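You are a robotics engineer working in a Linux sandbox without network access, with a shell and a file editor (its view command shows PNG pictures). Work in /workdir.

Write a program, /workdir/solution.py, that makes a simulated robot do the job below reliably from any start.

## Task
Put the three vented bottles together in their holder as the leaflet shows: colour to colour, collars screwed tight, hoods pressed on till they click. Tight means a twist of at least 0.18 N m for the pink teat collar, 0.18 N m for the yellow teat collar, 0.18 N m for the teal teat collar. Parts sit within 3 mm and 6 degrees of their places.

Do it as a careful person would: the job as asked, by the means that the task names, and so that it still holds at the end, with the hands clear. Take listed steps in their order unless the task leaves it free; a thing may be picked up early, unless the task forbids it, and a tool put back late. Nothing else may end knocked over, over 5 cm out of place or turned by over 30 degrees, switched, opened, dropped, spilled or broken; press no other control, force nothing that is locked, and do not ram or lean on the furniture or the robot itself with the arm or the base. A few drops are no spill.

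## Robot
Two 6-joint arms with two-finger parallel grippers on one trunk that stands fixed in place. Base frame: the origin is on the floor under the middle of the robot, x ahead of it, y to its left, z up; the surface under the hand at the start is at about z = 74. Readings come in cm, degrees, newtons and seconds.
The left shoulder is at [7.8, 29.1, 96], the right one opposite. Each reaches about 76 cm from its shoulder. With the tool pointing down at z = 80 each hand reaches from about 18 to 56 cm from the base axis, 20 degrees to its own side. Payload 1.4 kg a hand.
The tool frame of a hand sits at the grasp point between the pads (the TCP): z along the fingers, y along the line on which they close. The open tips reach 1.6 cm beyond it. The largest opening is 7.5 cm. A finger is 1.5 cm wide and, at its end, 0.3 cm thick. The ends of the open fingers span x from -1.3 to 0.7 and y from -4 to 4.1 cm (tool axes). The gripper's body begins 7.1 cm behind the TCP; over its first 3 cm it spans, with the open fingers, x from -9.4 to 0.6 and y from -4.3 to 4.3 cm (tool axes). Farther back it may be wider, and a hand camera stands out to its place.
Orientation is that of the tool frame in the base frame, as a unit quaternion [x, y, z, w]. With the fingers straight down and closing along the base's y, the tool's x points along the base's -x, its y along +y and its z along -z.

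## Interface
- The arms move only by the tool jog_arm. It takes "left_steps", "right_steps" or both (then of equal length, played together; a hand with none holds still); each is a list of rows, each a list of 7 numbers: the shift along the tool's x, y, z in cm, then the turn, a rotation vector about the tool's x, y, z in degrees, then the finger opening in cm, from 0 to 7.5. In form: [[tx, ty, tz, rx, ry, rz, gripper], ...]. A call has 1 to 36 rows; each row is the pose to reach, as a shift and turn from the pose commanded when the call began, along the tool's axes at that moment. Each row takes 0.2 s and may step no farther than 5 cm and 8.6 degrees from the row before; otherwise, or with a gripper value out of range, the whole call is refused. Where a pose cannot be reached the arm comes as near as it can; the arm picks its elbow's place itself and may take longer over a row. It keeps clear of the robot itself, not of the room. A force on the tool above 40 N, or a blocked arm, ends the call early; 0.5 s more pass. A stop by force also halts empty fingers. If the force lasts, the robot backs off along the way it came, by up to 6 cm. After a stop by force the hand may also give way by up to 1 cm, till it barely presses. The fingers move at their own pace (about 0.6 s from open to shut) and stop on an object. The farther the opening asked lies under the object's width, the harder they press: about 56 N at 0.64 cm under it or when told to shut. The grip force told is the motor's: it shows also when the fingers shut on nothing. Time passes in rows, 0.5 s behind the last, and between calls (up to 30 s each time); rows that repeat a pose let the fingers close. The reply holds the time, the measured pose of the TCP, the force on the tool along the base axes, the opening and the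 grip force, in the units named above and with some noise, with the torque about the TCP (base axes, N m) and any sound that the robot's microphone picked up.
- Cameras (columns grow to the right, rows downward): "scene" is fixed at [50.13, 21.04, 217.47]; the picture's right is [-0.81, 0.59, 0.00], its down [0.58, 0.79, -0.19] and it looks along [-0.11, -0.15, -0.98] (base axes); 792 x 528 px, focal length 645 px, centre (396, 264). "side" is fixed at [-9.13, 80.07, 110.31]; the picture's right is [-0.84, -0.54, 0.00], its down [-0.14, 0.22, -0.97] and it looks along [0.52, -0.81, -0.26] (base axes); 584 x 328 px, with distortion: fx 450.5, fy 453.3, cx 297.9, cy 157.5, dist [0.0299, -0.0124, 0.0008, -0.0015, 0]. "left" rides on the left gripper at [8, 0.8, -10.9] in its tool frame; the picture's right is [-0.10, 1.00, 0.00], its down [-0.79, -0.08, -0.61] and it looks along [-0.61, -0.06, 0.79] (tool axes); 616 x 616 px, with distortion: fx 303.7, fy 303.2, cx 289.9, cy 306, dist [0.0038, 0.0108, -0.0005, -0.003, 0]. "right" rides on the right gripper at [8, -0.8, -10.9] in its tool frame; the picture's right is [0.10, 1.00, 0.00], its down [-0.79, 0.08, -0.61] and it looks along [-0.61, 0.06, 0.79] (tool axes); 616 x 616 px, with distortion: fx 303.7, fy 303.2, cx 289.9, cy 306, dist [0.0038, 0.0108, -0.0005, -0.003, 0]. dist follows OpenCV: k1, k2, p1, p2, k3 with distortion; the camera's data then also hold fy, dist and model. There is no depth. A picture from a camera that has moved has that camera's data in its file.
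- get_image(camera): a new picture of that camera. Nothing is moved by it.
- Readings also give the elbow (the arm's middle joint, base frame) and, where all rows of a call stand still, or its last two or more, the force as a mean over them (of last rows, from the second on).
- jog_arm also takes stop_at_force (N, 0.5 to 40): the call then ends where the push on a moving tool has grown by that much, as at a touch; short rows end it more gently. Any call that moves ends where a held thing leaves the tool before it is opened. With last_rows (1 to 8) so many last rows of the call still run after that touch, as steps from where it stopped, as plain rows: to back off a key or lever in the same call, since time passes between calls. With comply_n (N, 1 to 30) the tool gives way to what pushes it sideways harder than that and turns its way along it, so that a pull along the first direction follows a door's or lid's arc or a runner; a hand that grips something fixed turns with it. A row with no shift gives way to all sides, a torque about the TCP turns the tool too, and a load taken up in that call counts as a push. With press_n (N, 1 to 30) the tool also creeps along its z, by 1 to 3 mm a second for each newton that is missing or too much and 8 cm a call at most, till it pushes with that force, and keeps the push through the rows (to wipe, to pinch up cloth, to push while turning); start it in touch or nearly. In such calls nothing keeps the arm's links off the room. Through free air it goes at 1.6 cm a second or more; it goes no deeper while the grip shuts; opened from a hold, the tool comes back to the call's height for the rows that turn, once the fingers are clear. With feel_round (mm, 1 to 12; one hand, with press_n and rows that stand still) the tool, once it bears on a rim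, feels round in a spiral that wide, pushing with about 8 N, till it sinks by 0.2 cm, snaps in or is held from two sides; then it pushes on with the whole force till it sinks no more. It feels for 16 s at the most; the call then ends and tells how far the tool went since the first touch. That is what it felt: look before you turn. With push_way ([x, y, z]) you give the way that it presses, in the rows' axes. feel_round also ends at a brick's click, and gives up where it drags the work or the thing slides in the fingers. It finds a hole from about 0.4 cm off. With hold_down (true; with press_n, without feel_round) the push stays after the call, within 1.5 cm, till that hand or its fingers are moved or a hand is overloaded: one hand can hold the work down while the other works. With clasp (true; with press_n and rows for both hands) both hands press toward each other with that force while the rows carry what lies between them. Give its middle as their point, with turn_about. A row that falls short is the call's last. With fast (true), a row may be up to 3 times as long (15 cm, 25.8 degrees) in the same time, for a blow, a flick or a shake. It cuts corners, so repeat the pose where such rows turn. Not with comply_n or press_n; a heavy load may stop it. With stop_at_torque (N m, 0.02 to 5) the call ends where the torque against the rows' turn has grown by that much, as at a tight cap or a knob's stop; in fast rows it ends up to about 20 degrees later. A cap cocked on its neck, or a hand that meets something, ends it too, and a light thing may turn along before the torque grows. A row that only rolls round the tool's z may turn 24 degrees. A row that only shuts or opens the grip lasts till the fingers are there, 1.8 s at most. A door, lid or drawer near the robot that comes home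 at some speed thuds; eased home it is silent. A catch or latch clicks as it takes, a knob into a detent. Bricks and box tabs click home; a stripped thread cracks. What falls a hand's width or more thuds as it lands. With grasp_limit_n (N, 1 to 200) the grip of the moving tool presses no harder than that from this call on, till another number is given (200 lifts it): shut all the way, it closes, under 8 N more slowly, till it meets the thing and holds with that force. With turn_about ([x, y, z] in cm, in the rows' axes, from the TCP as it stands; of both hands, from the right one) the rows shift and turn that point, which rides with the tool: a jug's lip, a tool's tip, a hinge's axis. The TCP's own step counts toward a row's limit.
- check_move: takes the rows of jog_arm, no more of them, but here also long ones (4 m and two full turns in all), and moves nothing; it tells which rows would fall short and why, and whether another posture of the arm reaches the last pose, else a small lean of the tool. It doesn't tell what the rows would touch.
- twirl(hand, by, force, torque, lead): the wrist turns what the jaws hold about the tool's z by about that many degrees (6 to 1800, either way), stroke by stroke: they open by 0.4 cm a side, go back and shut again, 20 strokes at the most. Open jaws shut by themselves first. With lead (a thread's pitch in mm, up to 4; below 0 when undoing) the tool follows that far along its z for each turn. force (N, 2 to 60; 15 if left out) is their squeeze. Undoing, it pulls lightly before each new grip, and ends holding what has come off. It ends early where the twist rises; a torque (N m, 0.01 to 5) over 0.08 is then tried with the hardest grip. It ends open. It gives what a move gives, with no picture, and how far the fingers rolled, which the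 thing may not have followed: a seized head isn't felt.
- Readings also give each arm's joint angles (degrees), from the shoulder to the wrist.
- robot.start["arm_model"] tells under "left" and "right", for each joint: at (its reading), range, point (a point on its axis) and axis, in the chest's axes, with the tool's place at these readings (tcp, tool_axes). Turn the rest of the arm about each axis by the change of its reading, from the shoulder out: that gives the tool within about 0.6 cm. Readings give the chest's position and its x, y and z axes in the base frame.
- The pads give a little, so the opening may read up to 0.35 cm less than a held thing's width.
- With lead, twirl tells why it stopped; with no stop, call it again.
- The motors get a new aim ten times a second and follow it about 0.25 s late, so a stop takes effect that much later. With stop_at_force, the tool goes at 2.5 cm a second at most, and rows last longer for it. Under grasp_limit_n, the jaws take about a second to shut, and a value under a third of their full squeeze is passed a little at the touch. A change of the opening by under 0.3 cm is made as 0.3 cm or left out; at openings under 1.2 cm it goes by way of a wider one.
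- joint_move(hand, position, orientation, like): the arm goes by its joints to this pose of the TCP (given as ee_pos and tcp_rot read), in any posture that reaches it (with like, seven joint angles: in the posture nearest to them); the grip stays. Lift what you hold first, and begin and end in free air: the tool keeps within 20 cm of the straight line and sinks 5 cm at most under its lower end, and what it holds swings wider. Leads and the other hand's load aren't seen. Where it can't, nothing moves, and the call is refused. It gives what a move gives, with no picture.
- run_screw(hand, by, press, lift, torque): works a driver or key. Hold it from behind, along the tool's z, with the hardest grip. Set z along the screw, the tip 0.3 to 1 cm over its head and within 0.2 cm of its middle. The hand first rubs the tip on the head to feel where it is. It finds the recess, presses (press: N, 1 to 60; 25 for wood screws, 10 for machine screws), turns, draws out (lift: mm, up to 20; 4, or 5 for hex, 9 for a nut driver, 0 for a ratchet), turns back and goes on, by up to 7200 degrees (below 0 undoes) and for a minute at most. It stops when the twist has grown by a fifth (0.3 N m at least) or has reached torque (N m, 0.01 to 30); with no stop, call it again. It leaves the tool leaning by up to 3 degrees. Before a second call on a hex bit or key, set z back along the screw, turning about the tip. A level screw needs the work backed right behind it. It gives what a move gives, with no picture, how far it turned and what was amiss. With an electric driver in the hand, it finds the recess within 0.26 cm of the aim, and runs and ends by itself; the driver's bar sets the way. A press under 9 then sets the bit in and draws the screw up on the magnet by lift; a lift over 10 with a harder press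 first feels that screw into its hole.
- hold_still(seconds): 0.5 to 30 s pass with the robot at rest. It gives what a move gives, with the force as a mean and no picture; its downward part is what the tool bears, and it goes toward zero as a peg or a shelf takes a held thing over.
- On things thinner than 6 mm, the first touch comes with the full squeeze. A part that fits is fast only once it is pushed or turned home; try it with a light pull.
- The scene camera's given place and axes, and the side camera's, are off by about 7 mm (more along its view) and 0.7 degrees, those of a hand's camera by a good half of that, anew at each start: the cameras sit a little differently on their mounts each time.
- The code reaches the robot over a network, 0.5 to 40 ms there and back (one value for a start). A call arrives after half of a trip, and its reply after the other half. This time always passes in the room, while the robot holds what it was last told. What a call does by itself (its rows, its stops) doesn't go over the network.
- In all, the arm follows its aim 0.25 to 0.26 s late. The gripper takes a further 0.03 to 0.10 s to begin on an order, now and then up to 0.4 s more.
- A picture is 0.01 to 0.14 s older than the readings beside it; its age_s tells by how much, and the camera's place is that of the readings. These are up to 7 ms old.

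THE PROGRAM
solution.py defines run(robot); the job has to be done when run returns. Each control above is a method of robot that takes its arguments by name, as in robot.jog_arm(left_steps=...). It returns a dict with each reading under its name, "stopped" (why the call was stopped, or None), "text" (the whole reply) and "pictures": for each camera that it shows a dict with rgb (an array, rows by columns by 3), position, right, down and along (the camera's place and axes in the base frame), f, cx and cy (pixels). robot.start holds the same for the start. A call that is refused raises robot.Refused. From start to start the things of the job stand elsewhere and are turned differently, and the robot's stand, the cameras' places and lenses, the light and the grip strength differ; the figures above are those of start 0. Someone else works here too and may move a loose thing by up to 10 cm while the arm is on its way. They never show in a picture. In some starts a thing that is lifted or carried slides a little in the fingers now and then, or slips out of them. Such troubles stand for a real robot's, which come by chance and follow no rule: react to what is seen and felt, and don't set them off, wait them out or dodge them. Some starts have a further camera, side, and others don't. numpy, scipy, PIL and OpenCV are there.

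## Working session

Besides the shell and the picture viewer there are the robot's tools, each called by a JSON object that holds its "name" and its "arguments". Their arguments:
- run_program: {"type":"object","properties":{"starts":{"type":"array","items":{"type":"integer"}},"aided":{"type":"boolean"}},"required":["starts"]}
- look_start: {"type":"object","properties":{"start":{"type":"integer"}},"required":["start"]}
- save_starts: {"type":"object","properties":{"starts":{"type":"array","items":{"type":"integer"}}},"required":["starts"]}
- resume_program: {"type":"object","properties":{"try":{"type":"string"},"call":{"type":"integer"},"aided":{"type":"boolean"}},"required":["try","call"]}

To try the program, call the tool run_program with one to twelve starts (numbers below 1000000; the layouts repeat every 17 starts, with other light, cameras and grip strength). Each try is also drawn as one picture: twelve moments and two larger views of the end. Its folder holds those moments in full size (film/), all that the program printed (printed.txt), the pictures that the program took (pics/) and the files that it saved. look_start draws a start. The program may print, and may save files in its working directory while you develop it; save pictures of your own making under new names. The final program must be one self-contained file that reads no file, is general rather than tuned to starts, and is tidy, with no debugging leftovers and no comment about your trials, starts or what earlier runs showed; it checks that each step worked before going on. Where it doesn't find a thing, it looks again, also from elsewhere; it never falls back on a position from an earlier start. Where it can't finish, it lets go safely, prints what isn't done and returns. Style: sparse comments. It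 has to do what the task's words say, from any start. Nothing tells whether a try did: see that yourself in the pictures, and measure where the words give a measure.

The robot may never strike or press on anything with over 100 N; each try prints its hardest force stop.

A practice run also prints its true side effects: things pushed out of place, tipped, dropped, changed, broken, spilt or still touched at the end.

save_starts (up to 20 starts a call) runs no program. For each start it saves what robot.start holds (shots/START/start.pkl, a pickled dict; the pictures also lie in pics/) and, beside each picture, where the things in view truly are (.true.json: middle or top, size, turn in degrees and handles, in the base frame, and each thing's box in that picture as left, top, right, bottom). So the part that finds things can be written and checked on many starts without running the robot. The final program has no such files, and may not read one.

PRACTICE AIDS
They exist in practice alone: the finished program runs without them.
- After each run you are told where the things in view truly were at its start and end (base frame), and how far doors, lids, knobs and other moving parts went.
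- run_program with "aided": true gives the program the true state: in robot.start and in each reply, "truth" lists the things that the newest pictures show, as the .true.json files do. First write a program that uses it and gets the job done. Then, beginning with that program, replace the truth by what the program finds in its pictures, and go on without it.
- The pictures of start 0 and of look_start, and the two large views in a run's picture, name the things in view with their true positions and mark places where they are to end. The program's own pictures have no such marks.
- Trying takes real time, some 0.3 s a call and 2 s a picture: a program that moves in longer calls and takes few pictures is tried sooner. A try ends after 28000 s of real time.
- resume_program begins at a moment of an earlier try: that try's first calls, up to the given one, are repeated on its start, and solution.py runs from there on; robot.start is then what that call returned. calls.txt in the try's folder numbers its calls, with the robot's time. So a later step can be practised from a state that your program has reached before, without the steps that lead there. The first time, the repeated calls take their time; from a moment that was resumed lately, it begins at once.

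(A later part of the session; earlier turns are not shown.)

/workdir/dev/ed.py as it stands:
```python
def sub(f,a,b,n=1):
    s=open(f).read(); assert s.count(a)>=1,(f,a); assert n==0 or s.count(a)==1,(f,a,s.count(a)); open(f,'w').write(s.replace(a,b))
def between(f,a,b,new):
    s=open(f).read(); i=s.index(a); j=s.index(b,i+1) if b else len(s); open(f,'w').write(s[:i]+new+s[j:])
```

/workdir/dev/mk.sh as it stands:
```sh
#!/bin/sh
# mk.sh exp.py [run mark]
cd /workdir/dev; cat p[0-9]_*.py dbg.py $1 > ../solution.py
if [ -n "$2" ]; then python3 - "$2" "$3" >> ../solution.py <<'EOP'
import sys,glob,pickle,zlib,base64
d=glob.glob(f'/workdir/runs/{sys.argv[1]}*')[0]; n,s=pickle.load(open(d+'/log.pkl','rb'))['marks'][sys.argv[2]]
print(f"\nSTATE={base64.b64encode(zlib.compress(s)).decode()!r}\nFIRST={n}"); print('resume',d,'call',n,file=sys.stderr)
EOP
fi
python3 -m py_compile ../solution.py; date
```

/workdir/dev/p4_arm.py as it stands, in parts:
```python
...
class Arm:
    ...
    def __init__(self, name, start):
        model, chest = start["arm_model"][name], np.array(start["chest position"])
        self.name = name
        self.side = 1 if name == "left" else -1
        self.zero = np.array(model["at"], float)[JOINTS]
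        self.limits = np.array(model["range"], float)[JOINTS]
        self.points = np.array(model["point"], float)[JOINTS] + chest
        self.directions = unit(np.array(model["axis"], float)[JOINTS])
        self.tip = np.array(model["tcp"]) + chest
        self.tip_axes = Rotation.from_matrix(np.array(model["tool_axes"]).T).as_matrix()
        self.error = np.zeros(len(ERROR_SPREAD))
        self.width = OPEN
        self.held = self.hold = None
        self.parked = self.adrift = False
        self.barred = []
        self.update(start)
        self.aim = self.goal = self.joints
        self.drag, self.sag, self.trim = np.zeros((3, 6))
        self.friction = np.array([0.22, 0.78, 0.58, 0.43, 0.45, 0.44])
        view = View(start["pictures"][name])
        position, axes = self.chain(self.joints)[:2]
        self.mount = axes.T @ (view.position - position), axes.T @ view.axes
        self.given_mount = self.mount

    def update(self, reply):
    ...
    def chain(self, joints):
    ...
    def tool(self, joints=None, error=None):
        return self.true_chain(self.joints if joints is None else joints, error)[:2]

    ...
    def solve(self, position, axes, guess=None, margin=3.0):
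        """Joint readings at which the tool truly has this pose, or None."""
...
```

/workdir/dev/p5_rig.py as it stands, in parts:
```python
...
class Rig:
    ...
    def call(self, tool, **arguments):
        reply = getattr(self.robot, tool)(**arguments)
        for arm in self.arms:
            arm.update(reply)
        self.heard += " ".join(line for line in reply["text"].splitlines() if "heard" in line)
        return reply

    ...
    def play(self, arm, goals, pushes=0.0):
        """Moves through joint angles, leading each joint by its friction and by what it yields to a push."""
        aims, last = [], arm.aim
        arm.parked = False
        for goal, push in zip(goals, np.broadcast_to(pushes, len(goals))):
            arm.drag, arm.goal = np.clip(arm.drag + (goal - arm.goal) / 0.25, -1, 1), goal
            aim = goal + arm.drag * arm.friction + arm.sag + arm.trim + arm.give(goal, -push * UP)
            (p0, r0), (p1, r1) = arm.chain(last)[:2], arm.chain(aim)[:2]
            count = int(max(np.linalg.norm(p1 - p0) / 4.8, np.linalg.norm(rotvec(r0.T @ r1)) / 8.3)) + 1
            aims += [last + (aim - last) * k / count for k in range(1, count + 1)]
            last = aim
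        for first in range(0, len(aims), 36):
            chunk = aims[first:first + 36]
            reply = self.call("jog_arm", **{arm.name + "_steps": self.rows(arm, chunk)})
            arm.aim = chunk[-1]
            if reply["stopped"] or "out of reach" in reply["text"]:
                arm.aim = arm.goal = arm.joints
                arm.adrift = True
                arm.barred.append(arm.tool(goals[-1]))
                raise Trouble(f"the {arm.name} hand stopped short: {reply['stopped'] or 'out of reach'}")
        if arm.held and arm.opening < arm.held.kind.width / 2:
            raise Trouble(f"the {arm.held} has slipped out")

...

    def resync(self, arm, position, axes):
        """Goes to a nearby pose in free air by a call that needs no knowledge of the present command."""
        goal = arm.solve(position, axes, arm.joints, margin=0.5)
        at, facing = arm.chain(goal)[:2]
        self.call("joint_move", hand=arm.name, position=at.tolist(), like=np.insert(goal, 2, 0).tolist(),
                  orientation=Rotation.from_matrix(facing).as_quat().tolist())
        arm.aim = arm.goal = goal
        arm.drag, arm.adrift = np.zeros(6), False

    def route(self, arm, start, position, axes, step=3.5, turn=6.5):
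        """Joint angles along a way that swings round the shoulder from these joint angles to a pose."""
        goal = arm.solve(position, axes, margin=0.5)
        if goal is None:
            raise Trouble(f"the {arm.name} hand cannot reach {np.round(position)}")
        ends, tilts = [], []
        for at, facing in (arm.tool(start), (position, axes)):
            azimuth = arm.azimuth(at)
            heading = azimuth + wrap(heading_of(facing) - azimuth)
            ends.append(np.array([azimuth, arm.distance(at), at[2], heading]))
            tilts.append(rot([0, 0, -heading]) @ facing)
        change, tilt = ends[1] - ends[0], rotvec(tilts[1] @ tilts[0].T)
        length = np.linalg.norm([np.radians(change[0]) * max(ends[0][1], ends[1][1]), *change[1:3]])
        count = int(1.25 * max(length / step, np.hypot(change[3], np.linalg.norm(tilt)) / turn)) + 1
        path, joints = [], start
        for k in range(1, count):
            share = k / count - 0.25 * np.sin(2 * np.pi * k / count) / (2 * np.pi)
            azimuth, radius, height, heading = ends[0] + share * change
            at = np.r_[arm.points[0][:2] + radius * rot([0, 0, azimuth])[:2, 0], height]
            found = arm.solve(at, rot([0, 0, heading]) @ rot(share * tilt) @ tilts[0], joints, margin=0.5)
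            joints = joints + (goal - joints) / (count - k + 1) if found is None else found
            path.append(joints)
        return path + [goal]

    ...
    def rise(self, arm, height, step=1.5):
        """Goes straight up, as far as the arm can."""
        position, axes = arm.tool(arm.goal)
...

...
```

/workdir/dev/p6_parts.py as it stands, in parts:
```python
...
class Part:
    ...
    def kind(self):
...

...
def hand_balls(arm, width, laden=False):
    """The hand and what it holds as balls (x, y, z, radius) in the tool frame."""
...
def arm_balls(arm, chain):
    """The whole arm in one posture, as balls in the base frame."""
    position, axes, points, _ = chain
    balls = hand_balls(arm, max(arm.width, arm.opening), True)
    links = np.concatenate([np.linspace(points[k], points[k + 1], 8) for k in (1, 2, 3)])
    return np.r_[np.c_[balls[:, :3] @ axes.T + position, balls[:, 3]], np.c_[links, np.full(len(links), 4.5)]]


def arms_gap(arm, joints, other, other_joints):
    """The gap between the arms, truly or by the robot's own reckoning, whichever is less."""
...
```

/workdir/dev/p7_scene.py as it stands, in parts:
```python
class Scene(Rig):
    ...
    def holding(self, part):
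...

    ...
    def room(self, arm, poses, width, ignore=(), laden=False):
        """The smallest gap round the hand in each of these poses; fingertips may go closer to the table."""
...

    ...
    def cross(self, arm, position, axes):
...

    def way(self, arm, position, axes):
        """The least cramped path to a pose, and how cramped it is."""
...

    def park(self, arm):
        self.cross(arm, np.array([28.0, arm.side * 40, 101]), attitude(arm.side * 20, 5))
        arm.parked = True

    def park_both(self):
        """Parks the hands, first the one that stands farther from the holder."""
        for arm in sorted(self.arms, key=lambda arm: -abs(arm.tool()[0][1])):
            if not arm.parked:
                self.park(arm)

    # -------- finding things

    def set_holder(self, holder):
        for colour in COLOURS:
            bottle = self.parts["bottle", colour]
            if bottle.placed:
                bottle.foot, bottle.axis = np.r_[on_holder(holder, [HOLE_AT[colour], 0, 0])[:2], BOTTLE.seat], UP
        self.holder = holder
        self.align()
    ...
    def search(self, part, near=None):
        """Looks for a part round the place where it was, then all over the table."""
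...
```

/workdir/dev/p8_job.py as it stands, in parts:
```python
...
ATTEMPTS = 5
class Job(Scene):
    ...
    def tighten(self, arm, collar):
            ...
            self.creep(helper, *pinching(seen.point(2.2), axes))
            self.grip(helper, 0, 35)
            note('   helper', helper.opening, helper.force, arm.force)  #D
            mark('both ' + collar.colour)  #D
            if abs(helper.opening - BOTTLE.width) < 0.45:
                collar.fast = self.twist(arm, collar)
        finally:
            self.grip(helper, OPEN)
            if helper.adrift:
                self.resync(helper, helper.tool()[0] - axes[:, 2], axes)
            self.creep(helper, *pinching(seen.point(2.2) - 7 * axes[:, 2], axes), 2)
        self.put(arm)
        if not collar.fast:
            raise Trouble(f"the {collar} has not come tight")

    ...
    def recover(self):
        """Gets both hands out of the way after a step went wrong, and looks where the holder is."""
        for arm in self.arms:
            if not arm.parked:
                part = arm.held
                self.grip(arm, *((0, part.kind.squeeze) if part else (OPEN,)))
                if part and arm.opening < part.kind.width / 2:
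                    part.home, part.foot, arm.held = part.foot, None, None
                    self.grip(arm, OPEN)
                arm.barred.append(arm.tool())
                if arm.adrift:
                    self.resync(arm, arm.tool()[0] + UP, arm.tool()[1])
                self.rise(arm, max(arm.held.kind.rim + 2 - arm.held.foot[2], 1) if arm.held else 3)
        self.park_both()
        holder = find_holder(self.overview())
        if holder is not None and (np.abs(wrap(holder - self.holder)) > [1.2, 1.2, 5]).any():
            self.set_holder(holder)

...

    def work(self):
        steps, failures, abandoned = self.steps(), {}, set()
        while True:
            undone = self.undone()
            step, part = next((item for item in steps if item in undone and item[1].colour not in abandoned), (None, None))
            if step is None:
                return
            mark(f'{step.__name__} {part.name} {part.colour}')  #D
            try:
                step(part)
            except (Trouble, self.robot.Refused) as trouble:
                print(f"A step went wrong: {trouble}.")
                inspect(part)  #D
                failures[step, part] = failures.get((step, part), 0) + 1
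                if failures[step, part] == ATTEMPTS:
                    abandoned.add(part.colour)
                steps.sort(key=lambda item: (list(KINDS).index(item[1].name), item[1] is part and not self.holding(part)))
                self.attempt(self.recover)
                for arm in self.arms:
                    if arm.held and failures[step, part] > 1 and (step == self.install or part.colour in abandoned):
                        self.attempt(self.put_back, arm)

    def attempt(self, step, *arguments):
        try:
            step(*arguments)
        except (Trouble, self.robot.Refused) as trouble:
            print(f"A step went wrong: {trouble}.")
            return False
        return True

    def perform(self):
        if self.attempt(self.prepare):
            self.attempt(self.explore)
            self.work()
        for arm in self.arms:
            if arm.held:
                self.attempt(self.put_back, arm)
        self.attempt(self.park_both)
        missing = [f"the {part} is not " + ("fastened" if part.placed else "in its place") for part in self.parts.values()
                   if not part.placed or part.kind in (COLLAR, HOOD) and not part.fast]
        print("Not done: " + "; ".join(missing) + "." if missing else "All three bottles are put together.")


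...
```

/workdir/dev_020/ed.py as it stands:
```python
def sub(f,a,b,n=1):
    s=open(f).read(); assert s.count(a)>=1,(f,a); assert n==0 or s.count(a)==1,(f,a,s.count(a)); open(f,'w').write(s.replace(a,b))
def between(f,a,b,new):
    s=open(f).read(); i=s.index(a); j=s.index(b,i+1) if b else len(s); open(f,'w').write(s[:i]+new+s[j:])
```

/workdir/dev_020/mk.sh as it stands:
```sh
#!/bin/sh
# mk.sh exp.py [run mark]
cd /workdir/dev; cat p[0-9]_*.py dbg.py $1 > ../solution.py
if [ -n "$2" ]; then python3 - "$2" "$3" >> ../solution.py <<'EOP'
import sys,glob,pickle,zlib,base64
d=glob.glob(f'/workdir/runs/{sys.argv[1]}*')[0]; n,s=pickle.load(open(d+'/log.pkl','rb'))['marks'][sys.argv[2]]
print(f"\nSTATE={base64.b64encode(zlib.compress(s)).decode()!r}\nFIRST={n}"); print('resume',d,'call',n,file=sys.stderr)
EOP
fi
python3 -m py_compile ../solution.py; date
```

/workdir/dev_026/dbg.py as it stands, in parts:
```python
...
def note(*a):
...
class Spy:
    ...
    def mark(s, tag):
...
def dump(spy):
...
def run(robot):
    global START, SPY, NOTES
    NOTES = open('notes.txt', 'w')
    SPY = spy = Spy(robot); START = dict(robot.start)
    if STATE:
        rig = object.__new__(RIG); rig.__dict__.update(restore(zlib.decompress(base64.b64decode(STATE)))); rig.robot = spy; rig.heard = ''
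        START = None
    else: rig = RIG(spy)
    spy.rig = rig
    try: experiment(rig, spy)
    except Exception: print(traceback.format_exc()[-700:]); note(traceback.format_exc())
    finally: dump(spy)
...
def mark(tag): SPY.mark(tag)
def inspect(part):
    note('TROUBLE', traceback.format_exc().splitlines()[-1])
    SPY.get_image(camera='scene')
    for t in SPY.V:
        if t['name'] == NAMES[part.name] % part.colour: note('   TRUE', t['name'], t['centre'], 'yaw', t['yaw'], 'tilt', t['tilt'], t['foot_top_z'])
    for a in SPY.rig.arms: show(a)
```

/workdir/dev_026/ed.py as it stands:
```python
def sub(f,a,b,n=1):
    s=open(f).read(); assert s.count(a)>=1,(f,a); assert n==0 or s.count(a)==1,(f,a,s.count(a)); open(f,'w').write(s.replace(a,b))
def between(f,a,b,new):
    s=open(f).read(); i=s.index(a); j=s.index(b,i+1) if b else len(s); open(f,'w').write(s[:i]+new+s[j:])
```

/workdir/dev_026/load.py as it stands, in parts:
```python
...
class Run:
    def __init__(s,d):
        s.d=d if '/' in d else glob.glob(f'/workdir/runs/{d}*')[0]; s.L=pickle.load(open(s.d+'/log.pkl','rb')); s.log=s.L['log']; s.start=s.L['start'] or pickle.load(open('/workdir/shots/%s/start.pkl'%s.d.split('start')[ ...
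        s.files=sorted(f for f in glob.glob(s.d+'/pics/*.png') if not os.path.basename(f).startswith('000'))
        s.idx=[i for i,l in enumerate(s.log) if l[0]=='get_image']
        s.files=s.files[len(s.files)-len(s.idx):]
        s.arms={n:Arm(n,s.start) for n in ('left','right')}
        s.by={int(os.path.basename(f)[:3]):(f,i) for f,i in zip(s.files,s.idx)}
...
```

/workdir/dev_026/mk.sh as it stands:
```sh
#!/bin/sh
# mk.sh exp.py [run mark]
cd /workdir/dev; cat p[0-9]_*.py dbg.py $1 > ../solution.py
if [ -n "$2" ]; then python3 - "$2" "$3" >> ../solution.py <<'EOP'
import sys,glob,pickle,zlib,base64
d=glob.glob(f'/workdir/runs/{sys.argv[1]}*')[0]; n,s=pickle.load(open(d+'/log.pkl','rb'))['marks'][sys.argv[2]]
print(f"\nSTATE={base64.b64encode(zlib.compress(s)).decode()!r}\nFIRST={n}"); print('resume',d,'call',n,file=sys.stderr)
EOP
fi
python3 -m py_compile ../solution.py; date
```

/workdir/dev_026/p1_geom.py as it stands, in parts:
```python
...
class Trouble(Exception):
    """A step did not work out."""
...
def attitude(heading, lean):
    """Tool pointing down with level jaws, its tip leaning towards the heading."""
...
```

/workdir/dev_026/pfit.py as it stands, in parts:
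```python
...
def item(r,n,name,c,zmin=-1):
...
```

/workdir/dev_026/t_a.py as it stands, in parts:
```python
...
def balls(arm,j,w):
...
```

```bash
cd /workdir/dev; cat > t_e.py <<'E'
exec(open('/workdir/dev/ed.py').read())
f='p8_job.py'
between(f,"    def work(self","        self.attempt(self.park_both)",'''    def work(self):
        steps, failures, abandoned = self.steps(), {}, set()
        while True:
            undone = self.undone()
            step, part = next((item for item in steps if item in undone and item[1].colour not in abandoned), (None, None))
            if not all([self.empty(arm) for arm in self.arms if arm.held is not part]) or step is None:
                return
            mark(f'{step.__name__} {part.name} {part.colour}')  #D
            if not self.attempt(step, part):
                inspect(part)  #D
                failures[step, part] = failures.get((step, part), 0) + 1
                if failures[step, part] == ATTEMPTS:
                    abandoned.add(part.colour)
                steps.sort(key=lambda item: (list(KINDS).index(item[1].name), item[1] is part and not self.holding(part)))
                self.attempt(self.recover)
                if self.holding(part) and failures[step, part] % 2 == 0:
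                    self.empty(self.holding(part))

    def empty(self, arm):
        """Tries to put down what a hand holds, and tells whether the hand is free."""
        for _ in range(3):
            if arm.held and not self.attempt(self.put_back, arm):
                self.attempt(self.recover)
        return not arm.held

    def attempt(self, step, *arguments):
        try:
            step(*arguments)
        except (Trouble, self.robot.Refused) as trouble:
            print(f"A step went wrong: {trouble}.")
            note('TROUBLE', trouble)  #D
            return False
        return True

    def perform(self):
        if self.attempt(self.prepare):
            self.attempt(self.explore)
            self.work()
''')
sub('dbg.py',"""    note('TROUBLE', traceback.format_exc().splitlines()[-1])
""","")
sub('dbg.py',"""        START = None
""","""        START = None
        for a in rig.arms: a.__dict__.setdefault('barred', [])
""")
E
python3 t_e.py; cat > x_back.py <<'E'
def experiment(g, spy):
    g.prepare = g.explore = lambda: None
    old, n = g.see_held, [0]
    def flaky(*a):
        n[0] += 1
        old(*a)
        if n[0] <= 2: raise Trouble('injected')
    g.see_held = flaky
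    steps = g.steps
    g.steps = lambda: [s for s in steps() if s[1].name != 'hood']
    g.perform()
E
./mk.sh x_back.py 026_start55 "run down teal"
```

```text
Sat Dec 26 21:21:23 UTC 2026resume /workdir/runs/026_start55 call 400
```

{"name": "resume_program", "arguments": {"try": "runs/026_start55", "call": 400, "aided": true}}

```text
start 55: the program ran to its end; ended at 821 s after 0 calls; force stops 0; side effects: vb collar teal is still touched; picture: runs/028_start55/film.png
truly, at the start (base frame, cm): bottle holder middle [46.0, 1.9, 75.8], turned -60.0 degrees; pink vented bottle middle [39.8, 20.4, 79.2], turned -75.0 degrees; vent tube middle [55.2, 36.4, 80.2], turned -105.0 degrees; yellow vented bottle middle [36.0, 28.1, 79.2], turned -82.0 degrees; vent tube middle [53.8, 31.1, 80.2], turned -105.0 degrees; teal vented bottle middle [28.3, 41.2, 79.2], turned -102.0 degrees; vent tube middle [52.3, 25.8, 80.2], turned -105.0 degrees; pink teat collar middle [31.4, -34.8, 76.6], turned 14.0 degrees; pink bottle hood middle [51.0, -18.3, 76.3], turned 9.0 degrees; yellow teat collar middle [29.1, -12.0, 76.6], turned -24.0 degrees; yellow bottle hood middle [52.4, -36.1, 76.3], turned -13.0 degrees; teal teat collar middle [36.0, -19.6, 76.6], turned 7.0 degrees; teal bottle hood middle [59.3, -21.5, 76.3], turned -23.0 degrees; drying stand middle [53.8, 31.1, 78.8], turned -105.0 degrees
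truly, at the end (base frame, cm): bottle holder middle [46.0, 1.9, 75.8], turned -60.0 degrees; pink vented bottle middle [41.8, 8.9, 80.3], turned -105.0 degrees; vent tube middle [45.9, 1.8, 82.0], turned -151.0 degrees; yellow vented bottle middle [45.8, 1.9, 80.3], turned -104.0 degrees; vent tube middle [49.8, -5.0, 82.0], turned 106.0 degrees; teal vented bottle middle [49.8, -5.0, 80.3], turned 114.0 degrees; vent tube middle [41.9, 8.9, 82.0], turned -148.0 degrees; pink teat collar middle [41.8, 8.9, 86.9], turned -161.0 degrees; pink bottle hood middle [51.0, -18.3, 76.3], turned 9.0 degrees; yellow teat collar middle [45.8, 1.9, 86.9], turned 107.0 degrees; yellow bottle hood middle [52.4, -36.1, 76.3], turned -13.0 degrees; teal teat collar middle [49.8, -4.9, 86.9], turned 121.0 degrees; teal bottle hood middle [59.3, -21.5, 76.3], turned -23.0 degrees; leaflet middle [76.4, 10.8, 87.3], turned -82.0 degrees; drying stand middle [53.8, 31.1, 78.8], turned -104.0 degrees
')  #D
    ~~~~^^^^^^^^^^^^^^^^^^^^^^^^^^^^^^^^^^^^^^^^^^^^^^
  File "solution.py", line 1780, in mark
    def mark(tag): SPY.mark(tag)
                   ~~~~~~~~^^^^^
  File "solution.py", line 1715, in mark
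    s.marks[tag] = (len(LOG) + FIRST, snapshot(s.rig)); note('MARK', tag)
                                      ~~~~~~~~^^^^^^^
  File "solution.py", line 1732, in snapshot
    return pickle.dumps(plain({k: v for k, v in rig.__dict__.items() if k not in ('robot', 'heard', 'prepare', 'explore')}))
           ~~~~~~~~~~~~^^^^^^^^^^^^^^^^^^^^^^^^^^^^^^^^^^^^^^^^^^^^^^^^^^^^^^^^^^^^^^^^^^^^^^^^^^^^^^^^^^^^^^^^^^^^^^^^^^^^^
AttributeError: Can't get local object 'experiment.<locals>.flaky'
```

```bash
cd /workdir/dev; python3 - <<'E'
exec(open('/workdir/dev/ed.py').read())
sub('dbg.py',"if k not in ('robot', 'heard', 'prepare', 'explore')}","if k not in ('robot', 'heard') and not callable(v)}")
E
./mk.sh x_back.py 026_start55 "run down teal"; grep -n "def empty\|def free_spots\|def way\|def penalty\|def arms_gap" p*.py
```

```text
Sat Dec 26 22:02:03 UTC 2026
p4_arm.py:145:    def penalty(self, position, axes):
p6_parts.py:262:def arms_gap(arm, joints, other, other_joints):
p7_scene.py:108:    def way(self, arm, position, axes):
p8_job.py:132:    def free_spots(self, arm):
p8_job.py:356:    def empty(self, arm):resume /workdir/runs/026_start55 call 400
```

{"name": "resume_program", "arguments": {"try": "runs/026_start55", "call": 400, "aided": true}}

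```text
start 55: the program ran to its end; ended at 902 s after 60 calls; force stops 0; side effects: vb collar teal is still touched; picture: runs/029_start55/film.png
truly, at the start (base frame, cm): bottle holder middle [46.0, 1.9, 75.8], turned -60.0 degrees; pink vented bottle middle [39.8, 20.4, 79.2], turned -75.0 degrees; vent tube middle [55.2, 36.4, 80.2], turned -105.0 degrees; yellow vented bottle middle [36.0, 28.1, 79.2], turned -82.0 degrees; vent tube middle [53.8, 31.1, 80.2], turned -105.0 degrees; teal vented bottle middle [28.3, 41.2, 79.2], turned -102.0 degrees; vent tube middle [52.3, 25.8, 80.2], turned -105.0 degrees; pink teat collar middle [31.4, -34.8, 76.6], turned 14.0 degrees; pink bottle hood middle [51.0, -18.3, 76.3], turned 9.0 degrees; yellow teat collar middle [29.1, -12.0, 76.6], turned -24.0 degrees; yellow bottle hood middle [52.4, -36.1, 76.3], turned -13.0 degrees; teal teat collar middle [36.0, -19.6, 76.6], turned 7.0 degrees; teal bottle hood middle [59.3, -21.5, 76.3], turned -23.0 degrees; drying stand middle [53.8, 31.1, 78.8], turned -105.0 degrees
truly, at the end (base frame, cm): bottle holder middle [46.0, 1.9, 75.8], turned -60.0 degrees; pink vented bottle middle [41.8, 8.9, 80.3], turned -105.0 degrees; vent tube middle [45.9, 1.8, 82.0], turned -151.0 degrees; yellow vented bottle middle [45.8, 1.9, 80.3], turned -104.0 degrees; vent tube middle [25.1, -39.0, 97.4], turned 112.0 degrees; teal vented bottle middle [24.5, -38.8, 95.8], turned 119.0 degrees; vent tube middle [41.9, 8.9, 82.0], turned -148.0 degrees; pink teat collar middle [41.8, 8.9, 86.9], turned -161.0 degrees; pink bottle hood middle [51.0, -18.3, 76.3], turned 9.0 degrees; yellow teat collar middle [45.8, 1.9, 86.9], turned 107.0 degrees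; yellow bottle hood middle [52.4, -36.1, 76.3], turned -13.0 degrees; teal teat collar middle [26.6, -39.6, 102.0], turned 127.0 degrees; teal bottle hood middle [59.3, -21.5, 76.3], turned -23.0 degrees; drying stand middle [53.8, 31.1, 78.8], turned -104.0 degrees
A step went wrong: injected.
A step went wrong: injected.
A step went wrong: the left hand stopped short: out of reach.
A step went wrong: the left hand stopped short: out of reach.
A step went wrong: it found no way there; nothing moved.
A step went wrong: the left hand stopped short: out of reach.
A step went wrong: it found no way there; nothing moved.
A step went wrong: the left hand stopped short: out of reach.
A step went wrong: it found no way there; nothing moved.
A step went wrong: the left hand stopped short: out of reach.
A step went wrong: it found no way there; nothing moved.
A step went wrong: the left hand stopped short: out of reach.
A step went wrong: it found no way there; nothing moved.
A step went wrong: the left hand stopped short: out of reach.
A step went wrong: it found no way there; nothing moved.
A step went wrong: the left hand stopped short: out of reach.
A step went wrong: it found no way there; nothing moved.
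A step went wrong: the left hand stopped short: out of reach.
A step went wrong: it found no way there; nothing moved.
A step went wrong: the left hand stopped short: out of reach.
A step went wrong: it found no way there; nothing moved.
A step went wrong: the left hand stopped short: out of reach.
A step went wrong: it found no way there; nothing moved.
A step went wrong: the left hand stopped short: out of reach.
A step went wrong: it found no way there; nothing moved.
A step went wrong: the left hand stopped short: out of reach.
A step went wrong: it found no way there; nothing moved.
Not done: the teal bottle is not in its place; the teal collar is not fastened; the pink hood is not in its place; the yellow hood is not in its place; the teal hood is not in its place.
```

```bash
cd /workdir; head -48 runs/029_start55/notes.txt | cut -c1-330
```

```text
[400] MARK install bottle teal
[400]       way right [51.43 -5.21 90.9 ] 91 [(0.0)]
[402]       holder [ 0.2  -0.32 -0.05] 0.96
[402]       way left [53.17 11.88 94.  ] 101 [(0.0)]
[402]    watch left [53.17 11.88 94.  ] -97.78 45.0 vs -31.05 2.42 0.0
[404]       side holder [-0.22  0.17  0.  ] 0.81
[404]       held teal bottle [ 0.   -0.   -0.07] [-0.39 -0.09] [1.66, 1.57] ERR [ 0.04  0.2  -0.11] tilt 1
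[404] TROUBLE injected
[405]    TRUE teal vented bottle [49.8, -4.8, 85.8] yaw 109.0 tilt 1 [80.5, 91.0]
[405]  left p [53.35 11.89 94.74] qerr [-0.21 -1.56  0.04  0.25  0.24 -0.35] F [-0.9  1.4 -0.2] T [ 0.06  0.01 -0.05] w 7.45 0.0
[405]  right p [51.36 -5.1  91.27] qerr [ 0.35 -2.81  3.1  -2.38 -0.   -0.76] F [-2.5 -3.5  0.1] T [0.04 0.01 0.03] w 4.37 56.5
[409]       way left [ 28.  40. 101.] 101 [(0.0)]
[410]       way right [ 28. -40. 101.] 101 [(0.0)]
[412] MARK install bottle teal
[412]       way right [51.69 -5.12 90.97] 101 [(0.0)]
[414]       holder [-0.24  0.37 -0.15] 0.9
[414]       way left [34.09 -3.37 94.  ] 94 [(6.7), (10.0), (10.7), (11.1), (10.4), (10.2), (0.0)]
[414]    watch left [34.09 -3.37 94.  ] -7.66 45.0 vs 88.3 0.43 0.0
[416]       side holder [ 0.48 -0.14  0.  ] 0.67
[416]       held teal bottle [ 0.04 -0.    0.26] [ 0.36 -0.29] [1.69, 1.07] ERR [-0.12  0.02  0.24] tilt 0
[416] TROUBLE injected
[417]    TRUE teal vented bottle [50.1, -5.5, 84.8] yaw -132.0 tilt 0 [79.6, 90.0]
[417]  left p [34.   -3.34 93.85] qerr [ 0.01 -1.15  0.96 -0.18  0.32 -0.57] F [-0.6  2.4 -0.2] T [ 0.04  0.04 -0.04] w 7.45 0.0
[417]  right p [51.45 -5.21 90.36] qerr [ 0.11 -1.66  1.42 -0.48  0.68 -0.5 ] F [1.1 0.4 1.5] T [-0.04  0.06  0.01] w 4.39 24.5
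[419] jog_arm left hand out of reach, approached as far as the arm can: row 3 (row 3: the arm would meet the other arm; short by 1.0 cm and 0.0 degrees)
[419] TROUBLE the left hand stopped short: out of reach
[419]       way left [ 28.  40. 101.] 96 [(7.1), (10.4), (12.7), (13.1), (10.7), (10.7), (0.0)]
[420] jog_arm left hand out of reach, approached as far as the arm can: row 1 (row 1: the arm would meet the other arm; short by 0.4 cm and 1.0 degrees)
[420] TROUBLE the left hand stopped short: out of reach
[421] TROUBLE it found no way there; nothing moved
[421]       way left [ 28.  40. 101.] 96 [(7.1), (10.5), (12.8), (13.2), (10.8), (10.8), (0.0)]
[422] jog_arm left hand out of reach, approached as far as the arm can: row 1 (row 1: the arm would meet the other arm; short by 0.5 cm and 1.0 degrees)
[422] TROUBLE the left hand stopped short: out of reach
[423] TROUBLE it found no way there; nothing moved
[423]       way left [ 28.  40. 101.] 96 [(7.1), (10.5), (12.8), (11.4), (10.8), (10.9), (0.0)]
[424] jog_arm left hand out of reach, approached as far as the arm can: row 1 (row 1: the arm would meet the other arm; short by 0.5 cm and 1.0 degrees)
[424] TROUBLE the left hand stopped short: out of reach
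[425] TROUBLE it found no way there; nothing moved
[425] MARK install bottle teal
[425]       way left [ 28.  40. 101.] 96 [(7.3), (10.8), (13.1), (11.6), (11.1), (11.2), (0.0)]
[426] jog_arm left hand out of reach, approached as far as the arm can: row 1 (row 1: the arm would meet the other arm; short by 0.5 cm and 1.0 degrees)
[426] TROUBLE the left hand stopped short: out of reach
[427]    TRUE teal vented bottle [50.0, -5.4, 84.8] yaw -132.0 tilt 0 [79.6, 90.0]
[427]  left p [34.11 -3.52 95.92] qerr [0. 0. 0. 0. 0. 0.] F [ 0.4 -0.6 -1.8] T [-0.02 -0.04  0.  ] w 7.45 0.0
[427]  right p [51.39 -5.16 90.3 ] qerr [ 0.2  -1.65  1.51 -0.5   0.69 -0.5 ] F [ 0.  -0.1 -0.6] T [-0.05  0.    0.01] w 4.39 24.4
[428] TROUBLE it found no way there; nothing moved
[428] MARK install bottle teal
[428]       way left [ 28.  40. 101.] 96 [(7.4), (10.8), (13.1), (11.7), (11.1), (11.2), (0.0)]
```

```bash
cd /workdir/dev; cat > x_guard.py <<'E'
def experiment(g, spy):
    pass
E
cat > /workdir/solution.py <<'E'
import numpy as np, pickle
def run(robot):
    rng=np.random.default_rng(0); out=[]
    for k in range(150):
        hand='left' if k%2 else 'right'
        d=rng.normal(size=3); d/=np.linalg.norm(d); w=rng.normal(size=3)*0.8*(k%3>0)
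        rows=[[*map(float,d*0.5*i),*map(float,w*i),7.5 if hand=='left' else 0] for i in range(1,37)]
        try: r=robot.check_move(**{hand+'_steps':rows}); out.append((hand,d,w,r['text']))
        except robot.Refused as e: print(e)
    pickle.dump((out,{k:v for k,v in robot.start.items() if k!='pictures'}),open('guard.pkl','wb'))
    print(out[0][3][:600]); print(out[1][3][:600]); print(out[3][3][:600])
E
```

```text
(no output)
```

{"name": "resume_program", "arguments": {"try": "runs/029_start55", "call": 416}}

```text
start 55: the program ran to its end; ended at 866 s after 150 calls; force stops 0; side effects: vb collar teal is still touched; picture: runs/030_start55/film.png
truly, at the start (base frame, cm): bottle holder middle [46.0, 1.9, 75.8], turned -60.0 degrees; pink vented bottle middle [39.8, 20.4, 79.2], turned -75.0 degrees; vent tube middle [55.2, 36.4, 80.2], turned -105.0 degrees; yellow vented bottle middle [36.0, 28.1, 79.2], turned -82.0 degrees; vent tube middle [53.8, 31.1, 80.2], turned -105.0 degrees; teal vented bottle middle [28.3, 41.2, 79.2], turned -102.0 degrees; vent tube middle [52.3, 25.8, 80.2], turned -105.0 degrees; pink teat collar middle [31.4, -34.8, 76.6], turned 14.0 degrees; pink bottle hood middle [51.0, -18.3, 76.3], turned 9.0 degrees; yellow teat collar middle [29.1, -12.0, 76.6], turned -24.0 degrees; yellow bottle hood middle [52.4, -36.1, 76.3], turned -13.0 degrees; teal teat collar middle [36.0, -19.6, 76.6], turned 7.0 degrees; teal bottle hood middle [59.3, -21.5, 76.3], turned -23.0 degrees; drying stand middle [53.8, 31.1, 78.8], turned -105.0 degrees
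truly, at the end (base frame, cm): bottle holder middle [46.0, 1.9, 75.8], turned -60.0 degrees; pink vented bottle middle [41.8, 8.9, 80.3], turned -105.0 degrees; vent tube middle [45.9, 1.8, 82.0], turned -151.0 degrees; yellow vented bottle middle [45.8, 1.9, 80.3], turned -104.0 degrees; vent tube middle [50.0, -5.4, 86.5], turned -139.0 degrees; teal vented bottle middle [50.1, -5.5, 84.8], turned -132.0 degrees; vent tube middle [41.9, 8.9, 82.0], turned -148.0 degrees; pink teat collar middle [41.8, 8.9, 86.9], turned -161.0 degrees; pink bottle hood middle [51.0, -18.3, 76.3], turned 9.0 degrees; yellow teat collar middle [45.8, 1.9, 86.9], turned 107.0 degrees; yellow bottle hood middle [52.4, -36.1, 76.3], turned -13.0 degrees; teal teat collar middle [50.1, -5.4, 91.4], turned -124.0 degrees; teal bottle hood middle [59.3, -21.5, 76.3], turned -23.0 degrees; leaflet middle [76.4, 10.8, 87.3], turned -82.0 degrees; drying stand middle [53.8, 31.1, 78.8], turned -104.0 degrees
right hand would fall short: row 8, 9, 10, 11, 12, 13, 14, 15, 16, 17, 18, 19, 20, 21, 22, 23, 24, 25, 26, 27, 28, 29, 30, 31, 32, 33, 34, 35, 36 (row 8: the arm would meet the other arm; short by 0.5 cm and 0.0 degrees; no clear posture reaches the last pose from here)
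left hand would fall short: row 32, 33, 34, 35, 36 (row 32: the arm would meet the robot's body; short by 0.4 cm and 1.0 degrees; no clear posture reaches the last pose from here; it does with the tool turned by [-8.0, 11.0, -6.0] degrees about the base axes)
every row is in reach
```

```bash
cd /workdir/dev; cat > t_guard.py <<'E'
exec(open('/workdir/dev/load.py').read())
import re
out,st=pickle.load(open('/workdir/runs/030_start55/guard.pkl','rb'))
r=Run('029'); S=r.start
A={n:Arm(n,S) for n in ('left','right')}
aims=r.log[-1][3]
k=416-r.L['first']-1
for n,a in A.items(): a.update(st); a.aim=r.log[k][3][n]['aim']; a.width=a.opening; print(n,a.joints,a.aim)
def gap(J):
    B=[arm_balls(A[n],A[n].chain(J[n])) for n in ('left','right')]
    d=np.linalg.norm(B[0][:,None,:3]-B[1][None,:,:3],axis=-1)-B[0][:,None,3]-B[1][None,:,3]
    i,j=np.unravel_index(d.argmin(),d.shape); nh=len(hand_balls(A['left'],7.5))
    name=lambda i,a: ('hand',hand_balls(a,a.opening)[i].round(1).tolist()) if i<nh else ('link',(i-nh)//8,(i-nh)%8)
    return round(d.min(),1),name(i,A['left']),name(j,A['right'])
print('now',gap({n:a.aim for n,a in A.items()}))
rows=[]
for hand,d,w,t in out:
    m=re.search(r'\(row (\d+): the arm would meet the other arm',t)
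    if m:
        a=A[hand]; i=int(m[1])-0.5; p,R=a.chain(a.aim)[:2]
        q=a.solve(p+R@d*0.5*i,R@rot(w*i),a.aim,margin=0)
        if q is None: continue
        J={n:a.aim for n,a in A.items()}; J[hand]=q
        rows.append((gap(J),hand,i))
for x in sorted(rows): print(*x)
E
python3 t_guard.py
```

```text
Traceback (most recent call last):
  File "/workdir/dev/t_guard.py", line 4, in <module>
    r=Run('029'); S=r.start
  File "<string>", line 7, in __init__
FileNotFoundError: [Errno 2] No such file or directory: '/workdir/shots/55/start.pkl'
```

```bash
cd /workdir/dev; python3 - <<'E'
exec(open('/workdir/dev/ed.py').read())
sub('load.py',"""pickle.load(open('/workdir/shots/%s/start.pkl'%s.d.split('start')[-1],'rb'))""","""next(x for x in (pickle.load(open(f,'rb'))['start'] for f in sorted(glob.glob('/workdir/runs/*_start%s/log.pkl'%s.d.split('start')[-1]))) if x)""")
E
python3 t_guard.py
```

```text
left [ 62.54  13.52 104.31  28.9  125.38  43.1 ] [ 62.51  14.65 103.4   29.04 125.08  43.66]
right [ 25.61  49.91  50.5   67.1   65.9  -56.9 ] [ 25.49  51.57  49.08  67.59  65.22 -56.4 ]
now (np.float64(4.8), ('link', np.int64(2), np.int64(7)), ('link', np.int64(1), np.int64(1)))
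(np.float64(-1.7), ('hand', [-8.0, -3.0, -8.0, 1.5]), ('hand', [-3.0, 3.3, -5.8, 1.3])) left 29.5
(np.float64(-1.1), ('link', np.int64(2), np.int64(7)), ('link', np.int64(1), np.int64(4))) right 20.5
(np.float64(-1.0), ('link', np.int64(2), np.int64(7)), ('link', np.int64(1), np.int64(4))) right 20.5
(np.float64(-0.7), ('hand', [-8.0, 4.8, -5.8, 1.3]), ('hand', [-8.0, 3.0, -8.0, 1.5])) right 21.5
(np.float64(-0.7), ('link', np.int64(2), np.int64(7)), ('link', np.int64(1), np.int64(5))) right 20.5
(np.float64(-0.6), ('hand', [-1.5, -3.9, -0.5, 0.6]), ('hand', [-0.8, 3.0, -8.0, 1.5])) right 27.5
(np.float64(-0.1), ('hand', [-8.0, -4.8, -5.8, 1.3]), ('link', np.int64(1), np.int64(6))) left 24.5
(np.float64(0.0), ('hand', [-8.0, -4.8, -5.8, 1.3]), ('hand', [-4.4, 0.0, -21.0, 5.0])) right 24.5
(np.float64(-0.0), ('hand', [-8.0, -4.8, -5.8, 1.3]), ('link', np.int64(1), np.int64(6))) right 18.5
(np.float64(1.1), ('hand', [-8.0, -4.8, -5.8, 1.3]), ('link', np.int64(1), np.int64(7))) left 31.5
(np.float64(1.3), ('hand', [-8.0, -4.8, -5.8, 1.3]), ('link', np.int64(1), np.int64(7))) right 21.5
(np.float64(1.5), ('hand', [-8.0, -4.8, -5.8, 1.3]), ('link', np.int64(1), np.int64(4))) right 23.5
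(np.float64(1.5), ('link', np.int64(2), np.int64(7)), ('hand', [-8.0, 3.0, -8.0, 1.5])) left 34.5
(np.float64(1.6), ('hand', [-8.0, -4.8, -5.8, 1.3]), ('link', np.int64(0), np.int64(7))) left 24.5
(np.float64(1.6), ('link', np.int64(2), np.int64(7)), ('link', np.int64(1), np.int64(2))) right 13.5
(np.float64(2.0), ('link', np.int64(2), np.int64(7)), ('link', np.int64(0), np.int64(6))) left 13.5
(np.float64(2.5), ('link', np.int64(2), np.int64(7)), ('link', np.int64(1), np.int64(1))) left 3.5
(np.float64(3.0), ('link', np.int64(2), np.int64(7)), ('link', np.int64(1), np.int64(1))) left 2.5
(np.float64(3.0), ('link', np.int64(2), np.int64(7)), ('link', np.int64(1), np.int64(1))) right 8.5
(np.float64(3.0), ('link', np.int64(2), np.int64(7)), ('link', np.int64(1), np.int64(2))) left 5.5
(np.float64(3.1), ('link', np.int64(2), np.int64(7)), ('link', np.int64(1), np.int64(1))) left 3.5
(np.float64(3.1), ('link', np.int64(2), np.int64(7)), ('link', np.int64(1), np.int64(1))) left 3.5
(np.float64(3.1), ('link', np.int64(2), np.int64(7)), ('link', np.int64(1), np.int64(1))) left 3.5
(np.float64(3.1), ('link', np.int64(2), np.int64(7)), ('link', np.int64(1), np.int64(2))) left 4.5
(np.float64(3.1), ('link', np.int64(2), np.int64(7)), ('link', np.int64(1), np.int64(2))) left 6.5
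(np.float64(3.1), ('link', np.int64(2), np.int64(7)), ('link', np.int64(1), np.int64(2))) right 9.5
(np.float64(3.3), ('hand', [-8.0, -4.8, -5.8, 1.3]), ('link', np.int64(1), np.int64(2))) right 28.5
(np.float64(3.3), ('hand', [-8.0, -4.8, -5.8, 1.3]), ('link', np.int64(1), np.int64(3))) right 8.5
(np.float64(3.3), ('hand', [-8.0, -4.8, -5.8, 1.3]), ('link', np.int64(1), np.int64(3))) right 15.5
(np.float64(3.3), ('link', np.int64(2), np.int64(7)), ('link', np.int64(1), np.int64(1))) left 2.5
(np.float64(3.3), ('link', np.int64(2), np.int64(7)), ('link', np.int64(1), np.int64(1))) left 2.5
(np.float64(3.3), ('link', np.int64(2), np.int64(7)), ('link', np.int64(1), np.int64(1))) left 3.5
(np.float64(3.4), ('hand', [-8.0, -4.8, -5.8, 1.3]), ('link', np.int64(1), np.int64(2))) right 4.5
(np.float64(3.4), ('link', np.int64(2), np.int64(7)), ('link', np.int64(1), np.int64(2))) left 2.5
(np.float64(3.4), ('link', np.int64(2), np.int64(7)), ('link', np.int64(1), np.int64(2))) left 5.5
(np.float64(3.4), ('link', np.int64(2), np.int64(7)), ('link', np.int64(1), np.int64(2))) right 4.5
(np.float64(3.5), ('hand', [-8.0, -4.8, -5.8, 1.3]), ('link', np.int64(1), np.int64(2))) right 4.5
(np.float64(3.5), ('hand', [-8.0, -4.8, -5.8, 1.3]), ('link', np.int64(1), np.int64(2))) right 4.5
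(np.float64(3.5), ('hand', [-8.0, -4.8, -5.8, 1.3]), ('link', np.int64(1), np.int64(3))) right 6.5
(np.float64(3.5), ('link', np.int64(2), np.int64(7)), ('link', np.int64(1), np.int64(1))) right 2.5
(np.float64(3.6), ('hand', [-8.0, -4.8, -5.8, 1.3]), ('link', np.int64(1), np.int64(2))) right 4.5
(np.float64(3.6), ('hand', [-8.0, -4.8, -5.8, 1.3]), ('link', np.int64(1), np.int64(3))) left 5.5
(np.float64(3.6), ('hand', [-8.0, -4.8, -5.8, 1.3]), ('link', np.int64(1), np.int64(3))) right 7.5
(np.float64(3.6), ('link', np.int64(2), np.int64(7)), ('link', np.int64(1), np.int64(1))) left 2.5
(np.float64(3.6), ('link', np.int64(2), np.int64(7)), ('link', np.int64(1), np.int64(1))) right 4.5
(np.float64(3.6), ('link', np.int64(2), np.int64(7)), ('link', np.int64(1), np.int64(2))) left 3.5
(np.float64(3.7), ('hand', [-8.0, -4.8, -5.8, 1.3]), ('link', np.int64(1), np.int64(2))) right 2.5
(np.float64(3.7), ('hand', [-8.0, -4.8, -5.8, 1.3]), ('link', np.int64(1), np.int64(2))) right 3.5
(np.float64(3.7), ('hand', [-8.0, -4.8, -5.8, 1.3]), ('link', np.int64(1), np.int64(2))) right 4.5
(np.float64(3.7), ('link', np.int64(2), np.int64(7)), ('link', np.int64(1), np.int64(1))) left 2.5
(np.float64(3.7), ('link', np.int64(2), np.int64(7)), ('link', np.int64(1), np.int64(1))) right 5.5
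(np.float64(3.8), ('hand', [-8.0, -4.8, -5.8, 1.3]), ('link', np.int64(1), np.int64(2))) right 3.5
(np.float64(3.8), ('hand', [-8.0, -4.8, -5.8, 1.3]), ('link', np.int64(1), np.int64(3))) left 3.5
(np.float64(3.8), ('hand', [-8.0, -4.8, -5.8, 1.3]), ('link', np.int64(1), np.int64(3))) left 4.5
(np.float64(3.8), ('link', np.int64(2), np.int64(7)), ('link', np.int64(1), np.int64(2))) left 1.5
(np.float64(3.9), ('hand', [-8.0, -4.8, -5.8, 1.3]), ('link', np.int64(1), np.int64(2))) right 1.5
(np.float64(3.9), ('hand', [-8.0, -4.8, -5.8, 1.3]), ('link', np.int64(1), np.int64(2))) right 3.5
(np.float64(3.9), ('hand', [-8.0, -4.8, -5.8, 1.3]), ('link', np.int64(1), np.int64(3))) left 3.5
(np.float64(3.9), ('hand', [-8.0, -4.8, -5.8, 1.3]), ('link', np.int64(1), np.int64(3))) left 3.5
(np.float64(4.0), ('hand', [-8.0, -4.8, -5.8, 1.3]), ('link', np.int64(1), np.int64(2))) right 2.5
(np.float64(4.0), ('hand', [-8.0, -4.8, -5.8, 1.3]), ('link', np.int64(1), np.int64(2))) right 4.5
(np.float64(4.0), ('hand', [-8.0, -4.8, -5.8, 1.3]), ('link', np.int64(1), np.int64(3))) left 3.5
(np.float64(4.0), ('hand', [-8.0, -4.8, -5.8, 1.3]), ('link', np.int64(1), np.int64(3))) left 3.5
(np.float64(4.0), ('link', np.int64(2), np.int64(7)), ('link', np.int64(1), np.int64(1))) right 3.5
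(np.float64(4.0), ('link', np.int64(2), np.int64(7)), ('link', np.int64(1), np.int64(1))) right 3.5
(np.float64(4.2), ('hand', [-8.0, -4.8, -5.8, 1.3]), ('link', np.int64(1), np.int64(3))) left 5.5
(np.float64(4.3), ('link', np.int64(2), np.int64(7)), ('link', np.int64(1), np.int64(1))) left 5.5
```

```bash
cd /workdir/dev; cat > t_e.py <<'E'
exec(open('/workdir/dev/ed.py').read())
f='p6_parts.py'
between(f,"    links = np.concatenate([np.linspace(points[k]","def arms_gap(","""    links = [np.linspace(np.r_[points[k], first], np.r_[points[k + 1], last], 8)
             for k, first, last in ((1, 5, 6), (2, 8, 5), (3, 4.5, 4.5))]
    return np.concatenate([np.c_[balls[:, :3] @ axes.T + position, balls[:, 3]], *links])


""")
f='p5_rig.py'
sub(f,"""        aims, last = [], arm.aim
""","""        aims, last, trail = [], arm.aim, [arm.goal, *goals]
""")
between(f,"                arm.aim = arm.goal = arm.joints\n","                raise Trouble(f\"the {arm.name} hand stopped short","""                reached = int(np.abs(np.array(trail) - arm.joints).max(1).argmin())
                arm.aim = arm.goal = arm.joints
                arm.retreat = trail[max(reached - 2, 0)]
                arm.barred.append(arm.tool(goals[-1]))
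""")
between(f,"    def resync(self","    def route(self",'''    def back_off(self, arm):
        """After a stop, goes back a little along the way by a call that needs no knowledge of the present command."""
        goal, arm.retreat = arm.retreat, None
        if goal is not None:
            at, facing = arm.chain(goal)[:2]
            self.call("joint_move", hand=arm.name, position=at.tolist(), like=np.insert(goal, 2, 0).tolist(),
                      orientation=Rotation.from_matrix(facing).as_quat().tolist())
            arm.aim = arm.goal = goal
            arm.drag = np.zeros(6)

''')
sub('p4_arm.py',"""        self.held = self.hold = None
        self.parked = self.adrift = False
""","""        self.held = self.hold = self.retreat = None
        self.parked = False
""")
f='p7_scene.py'
between(f,"    def park(self","    # -------- finding things",'''    def park(self, arm):
        self.cross(arm, *arm.parking)
        arm.parked = True

    def park_both(self):
        """Parks the hands, first the one that has the freer way."""
        for arm in sorted((arm for arm in self.arms if not arm.parked), key=lambda arm: self.way(arm, *arm.parking)[0]):
            self.park(arm)

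''')
sub('p4_arm.py',"""        self.parked = False
""","""        self.parked, self.parking = False, (np.array([28.0, self.side * 40, 101]), attitude(self.side * 20, 5))
""")
f='p8_job.py'
sub(f,"""            if helper.adrift:
                self.resync(helper, helper.tool()[0] - axes[:, 2], axes)
""","""            self.attempt(self.back_off, helper)
""")
between(f,"                if arm.adrift:\n","        self.park_both()\n        holder","""                self.attempt(self.back_off, arm)
                if self.room(arm, [arm.tool()], arm.opening, laden=True)[0] < 2:
                    self.rise(arm, max(arm.held.kind.rim + 2 - arm.held.foot[2], 1) if arm.held else 3)
""")
sub('dbg.py',"a.__dict__.setdefault('barred', [])","a.__dict__.setdefault('barred', []); a.__dict__.setdefault('retreat', None); a.parking = (np.array([28.0, a.side * 40, 101]), attitude(a.side * 20, 5))")
E
python3 t_e.py; grep -n "adrift\|resync" p*.py; python3 t_guard.py | cut -c1-20 | sort | uniq -c | sort -k2 | tail -32;  python3 t_a.py 026_start55 026_start59 024_start38 024_start45 024_start46 024_start40 026_start62 026_start63
```

```text
      1 (np.float64(-0.5), (
      1 (np.float64(-0.6), (
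      2 (np.float64(-0.7), (
      2 (np.float64(-1.0), (
      1 (np.float64(-1.1), (
      1 (np.float64(-1.2), (
      1 (np.float64(-1.7), (
      1 (np.float64(-1.9), (
      1 (np.float64(-2.3), (
      1 (np.float64(-2.8), (
      1 (np.float64(-3.0), (
      2 (np.float64(0.0), ('
      2 (np.float64(0.1), ('
      3 (np.float64(0.2), ('
      4 (np.float64(0.3), ('
      3 (np.float64(0.4), ('
      2 (np.float64(0.5), ('
      5 (np.float64(0.6), ('
      2 (np.float64(0.7), ('
      4 (np.float64(0.8), ('
      4 (np.float64(0.9), ('
      5 (np.float64(1.0), ('
      3 (np.float64(1.1), ('
      4 (np.float64(1.2), ('
      2 (np.float64(1.3), ('
      3 (np.float64(1.4), ('
      1 (np.float64(1.5), ('
      1 (np.float64(1.6), ('
      1 (np.float64(2.0), ('
      1 left [ 62.54  13.52 
      1 now (np.float64(1.8)
      1 right [ 25.61  49.91
026_start55 272 yellow collar old 0.59 new 1.17 cramp [np.float64(0.0)] [ 27.74   6.08 105.1 ] 0.1
026_start55 358 teal collar old 0.81 new 1.25 cramp [np.float64(0.0)] [ 32.08   0.24 105.1 ] 0.1
026_start55 442 pink hood old 0.48 new 0.78 cramp [np.float64(0.0)] [ 29.1  12.9 104.5] 0.1
026_start59 349 teal collar old 0.29 new 0.43 cramp [np.float64(0.0)] [ 30.18   1.95 102.1 ] 0.1
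024_start38 346 teal collar old 0.39 new 0.84 cramp [np.float64(0.0)] [ 37.65   3.76 102.1 ] 0.1
024_start38 541 teal hood old 0.4 new 0.84 cramp [np.float64(0.0)] [ 37.71   3.89 104.5 ] 0.1
024_start46 191 pink collar old 0.79 new 0.89 cramp [np.float64(0.0)] [ 41.09  23.1  102.1 ] 0.1
024_start40 214 pink collar old 0.55 new 1.04 cramp [np.float64(0.0)] [ 18.14  19.12 105.1 ] 0.1
024_start40 563 teal hood old 0.67 new 1.2 cramp [np.float64(0.0)] [ 26.14   5.2  107.5 ] 0.1
026_start63 100 pink bottle old 0.36 new 0.66 cramp [np.float64(0.0)] [26.11  1.92 97.  ] 0.1
```

```bash
cd /workdir/dev; ./mk.sh x_back.py 026_start55 "run down teal"
```

```text
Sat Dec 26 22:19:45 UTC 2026resume /workdir/runs/026_start55 call 400
```

{"name": "resume_program", "arguments": {"try": "runs/026_start55", "call": 400, "aided": true}}

```text
start 55: the program ran to its end; ended at 1015 s after 95 calls; force stops 0; side effects: none; picture: runs/031_start55/film.png
truly, at the start (base frame, cm): bottle holder middle [46.0, 1.9, 75.8], turned -60.0 degrees; pink vented bottle middle [39.8, 20.4, 79.2], turned -75.0 degrees; vent tube middle [55.2, 36.4, 80.2], turned -105.0 degrees; yellow vented bottle middle [36.0, 28.1, 79.2], turned -82.0 degrees; vent tube middle [53.8, 31.1, 80.2], turned -105.0 degrees; teal vented bottle middle [28.3, 41.2, 79.2], turned -102.0 degrees; vent tube middle [52.3, 25.8, 80.2], turned -105.0 degrees; pink teat collar middle [31.4, -34.8, 76.6], turned 14.0 degrees; pink bottle hood middle [51.0, -18.3, 76.3], turned 9.0 degrees; yellow teat collar middle [29.1, -12.0, 76.6], turned -24.0 degrees; yellow bottle hood middle [52.4, -36.1, 76.3], turned -13.0 degrees; teal teat collar middle [36.0, -19.6, 76.6], turned 7.0 degrees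; teal bottle hood middle [59.3, -21.5, 76.3], turned -23.0 degrees; drying stand middle [53.8, 31.1, 78.8], turned -105.0 degrees
truly, at the end (base frame, cm): bottle holder middle [46.0, 1.9, 75.8], turned -60.0 degrees; pink vented bottle middle [41.8, 8.9, 80.3], turned -105.0 degrees; vent tube middle [45.9, 1.8, 82.0], turned -151.0 degrees; yellow vented bottle middle [45.8, 1.9, 80.3], turned -104.0 degrees; vent tube middle [50.0, -5.0, 82.0], turned -143.0 degrees; teal vented bottle middle [50.0, -5.0, 80.3], turned -136.0 degrees; vent tube middle [41.9, 8.9, 82.0], turned -148.0 degrees; pink teat collar middle [41.8, 8.9, 86.9], turned -161.0 degrees; pink bottle hood middle [51.0, -18.3, 76.3], turned 9.0 degrees; yellow teat collar middle [45.8, 1.9, 86.9], turned 107.0 degrees; yellow bottle hood middle [52.4, -36.1, 76.3], turned -13.0 degrees; teal teat collar middle [50.0, -5.0, 86.9], turned -128.0 degrees; teal bottle hood middle [59.3, -21.5, 76.3], turned -23.0 degrees; drying stand middle [53.8, 31.1, 78.8], turned -104.0 degrees
A step went wrong: injected.
A step went wrong: injected.
Not done: the pink hood is not in its place; the yellow hood is not in its place; the teal hood is not in its place.
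```

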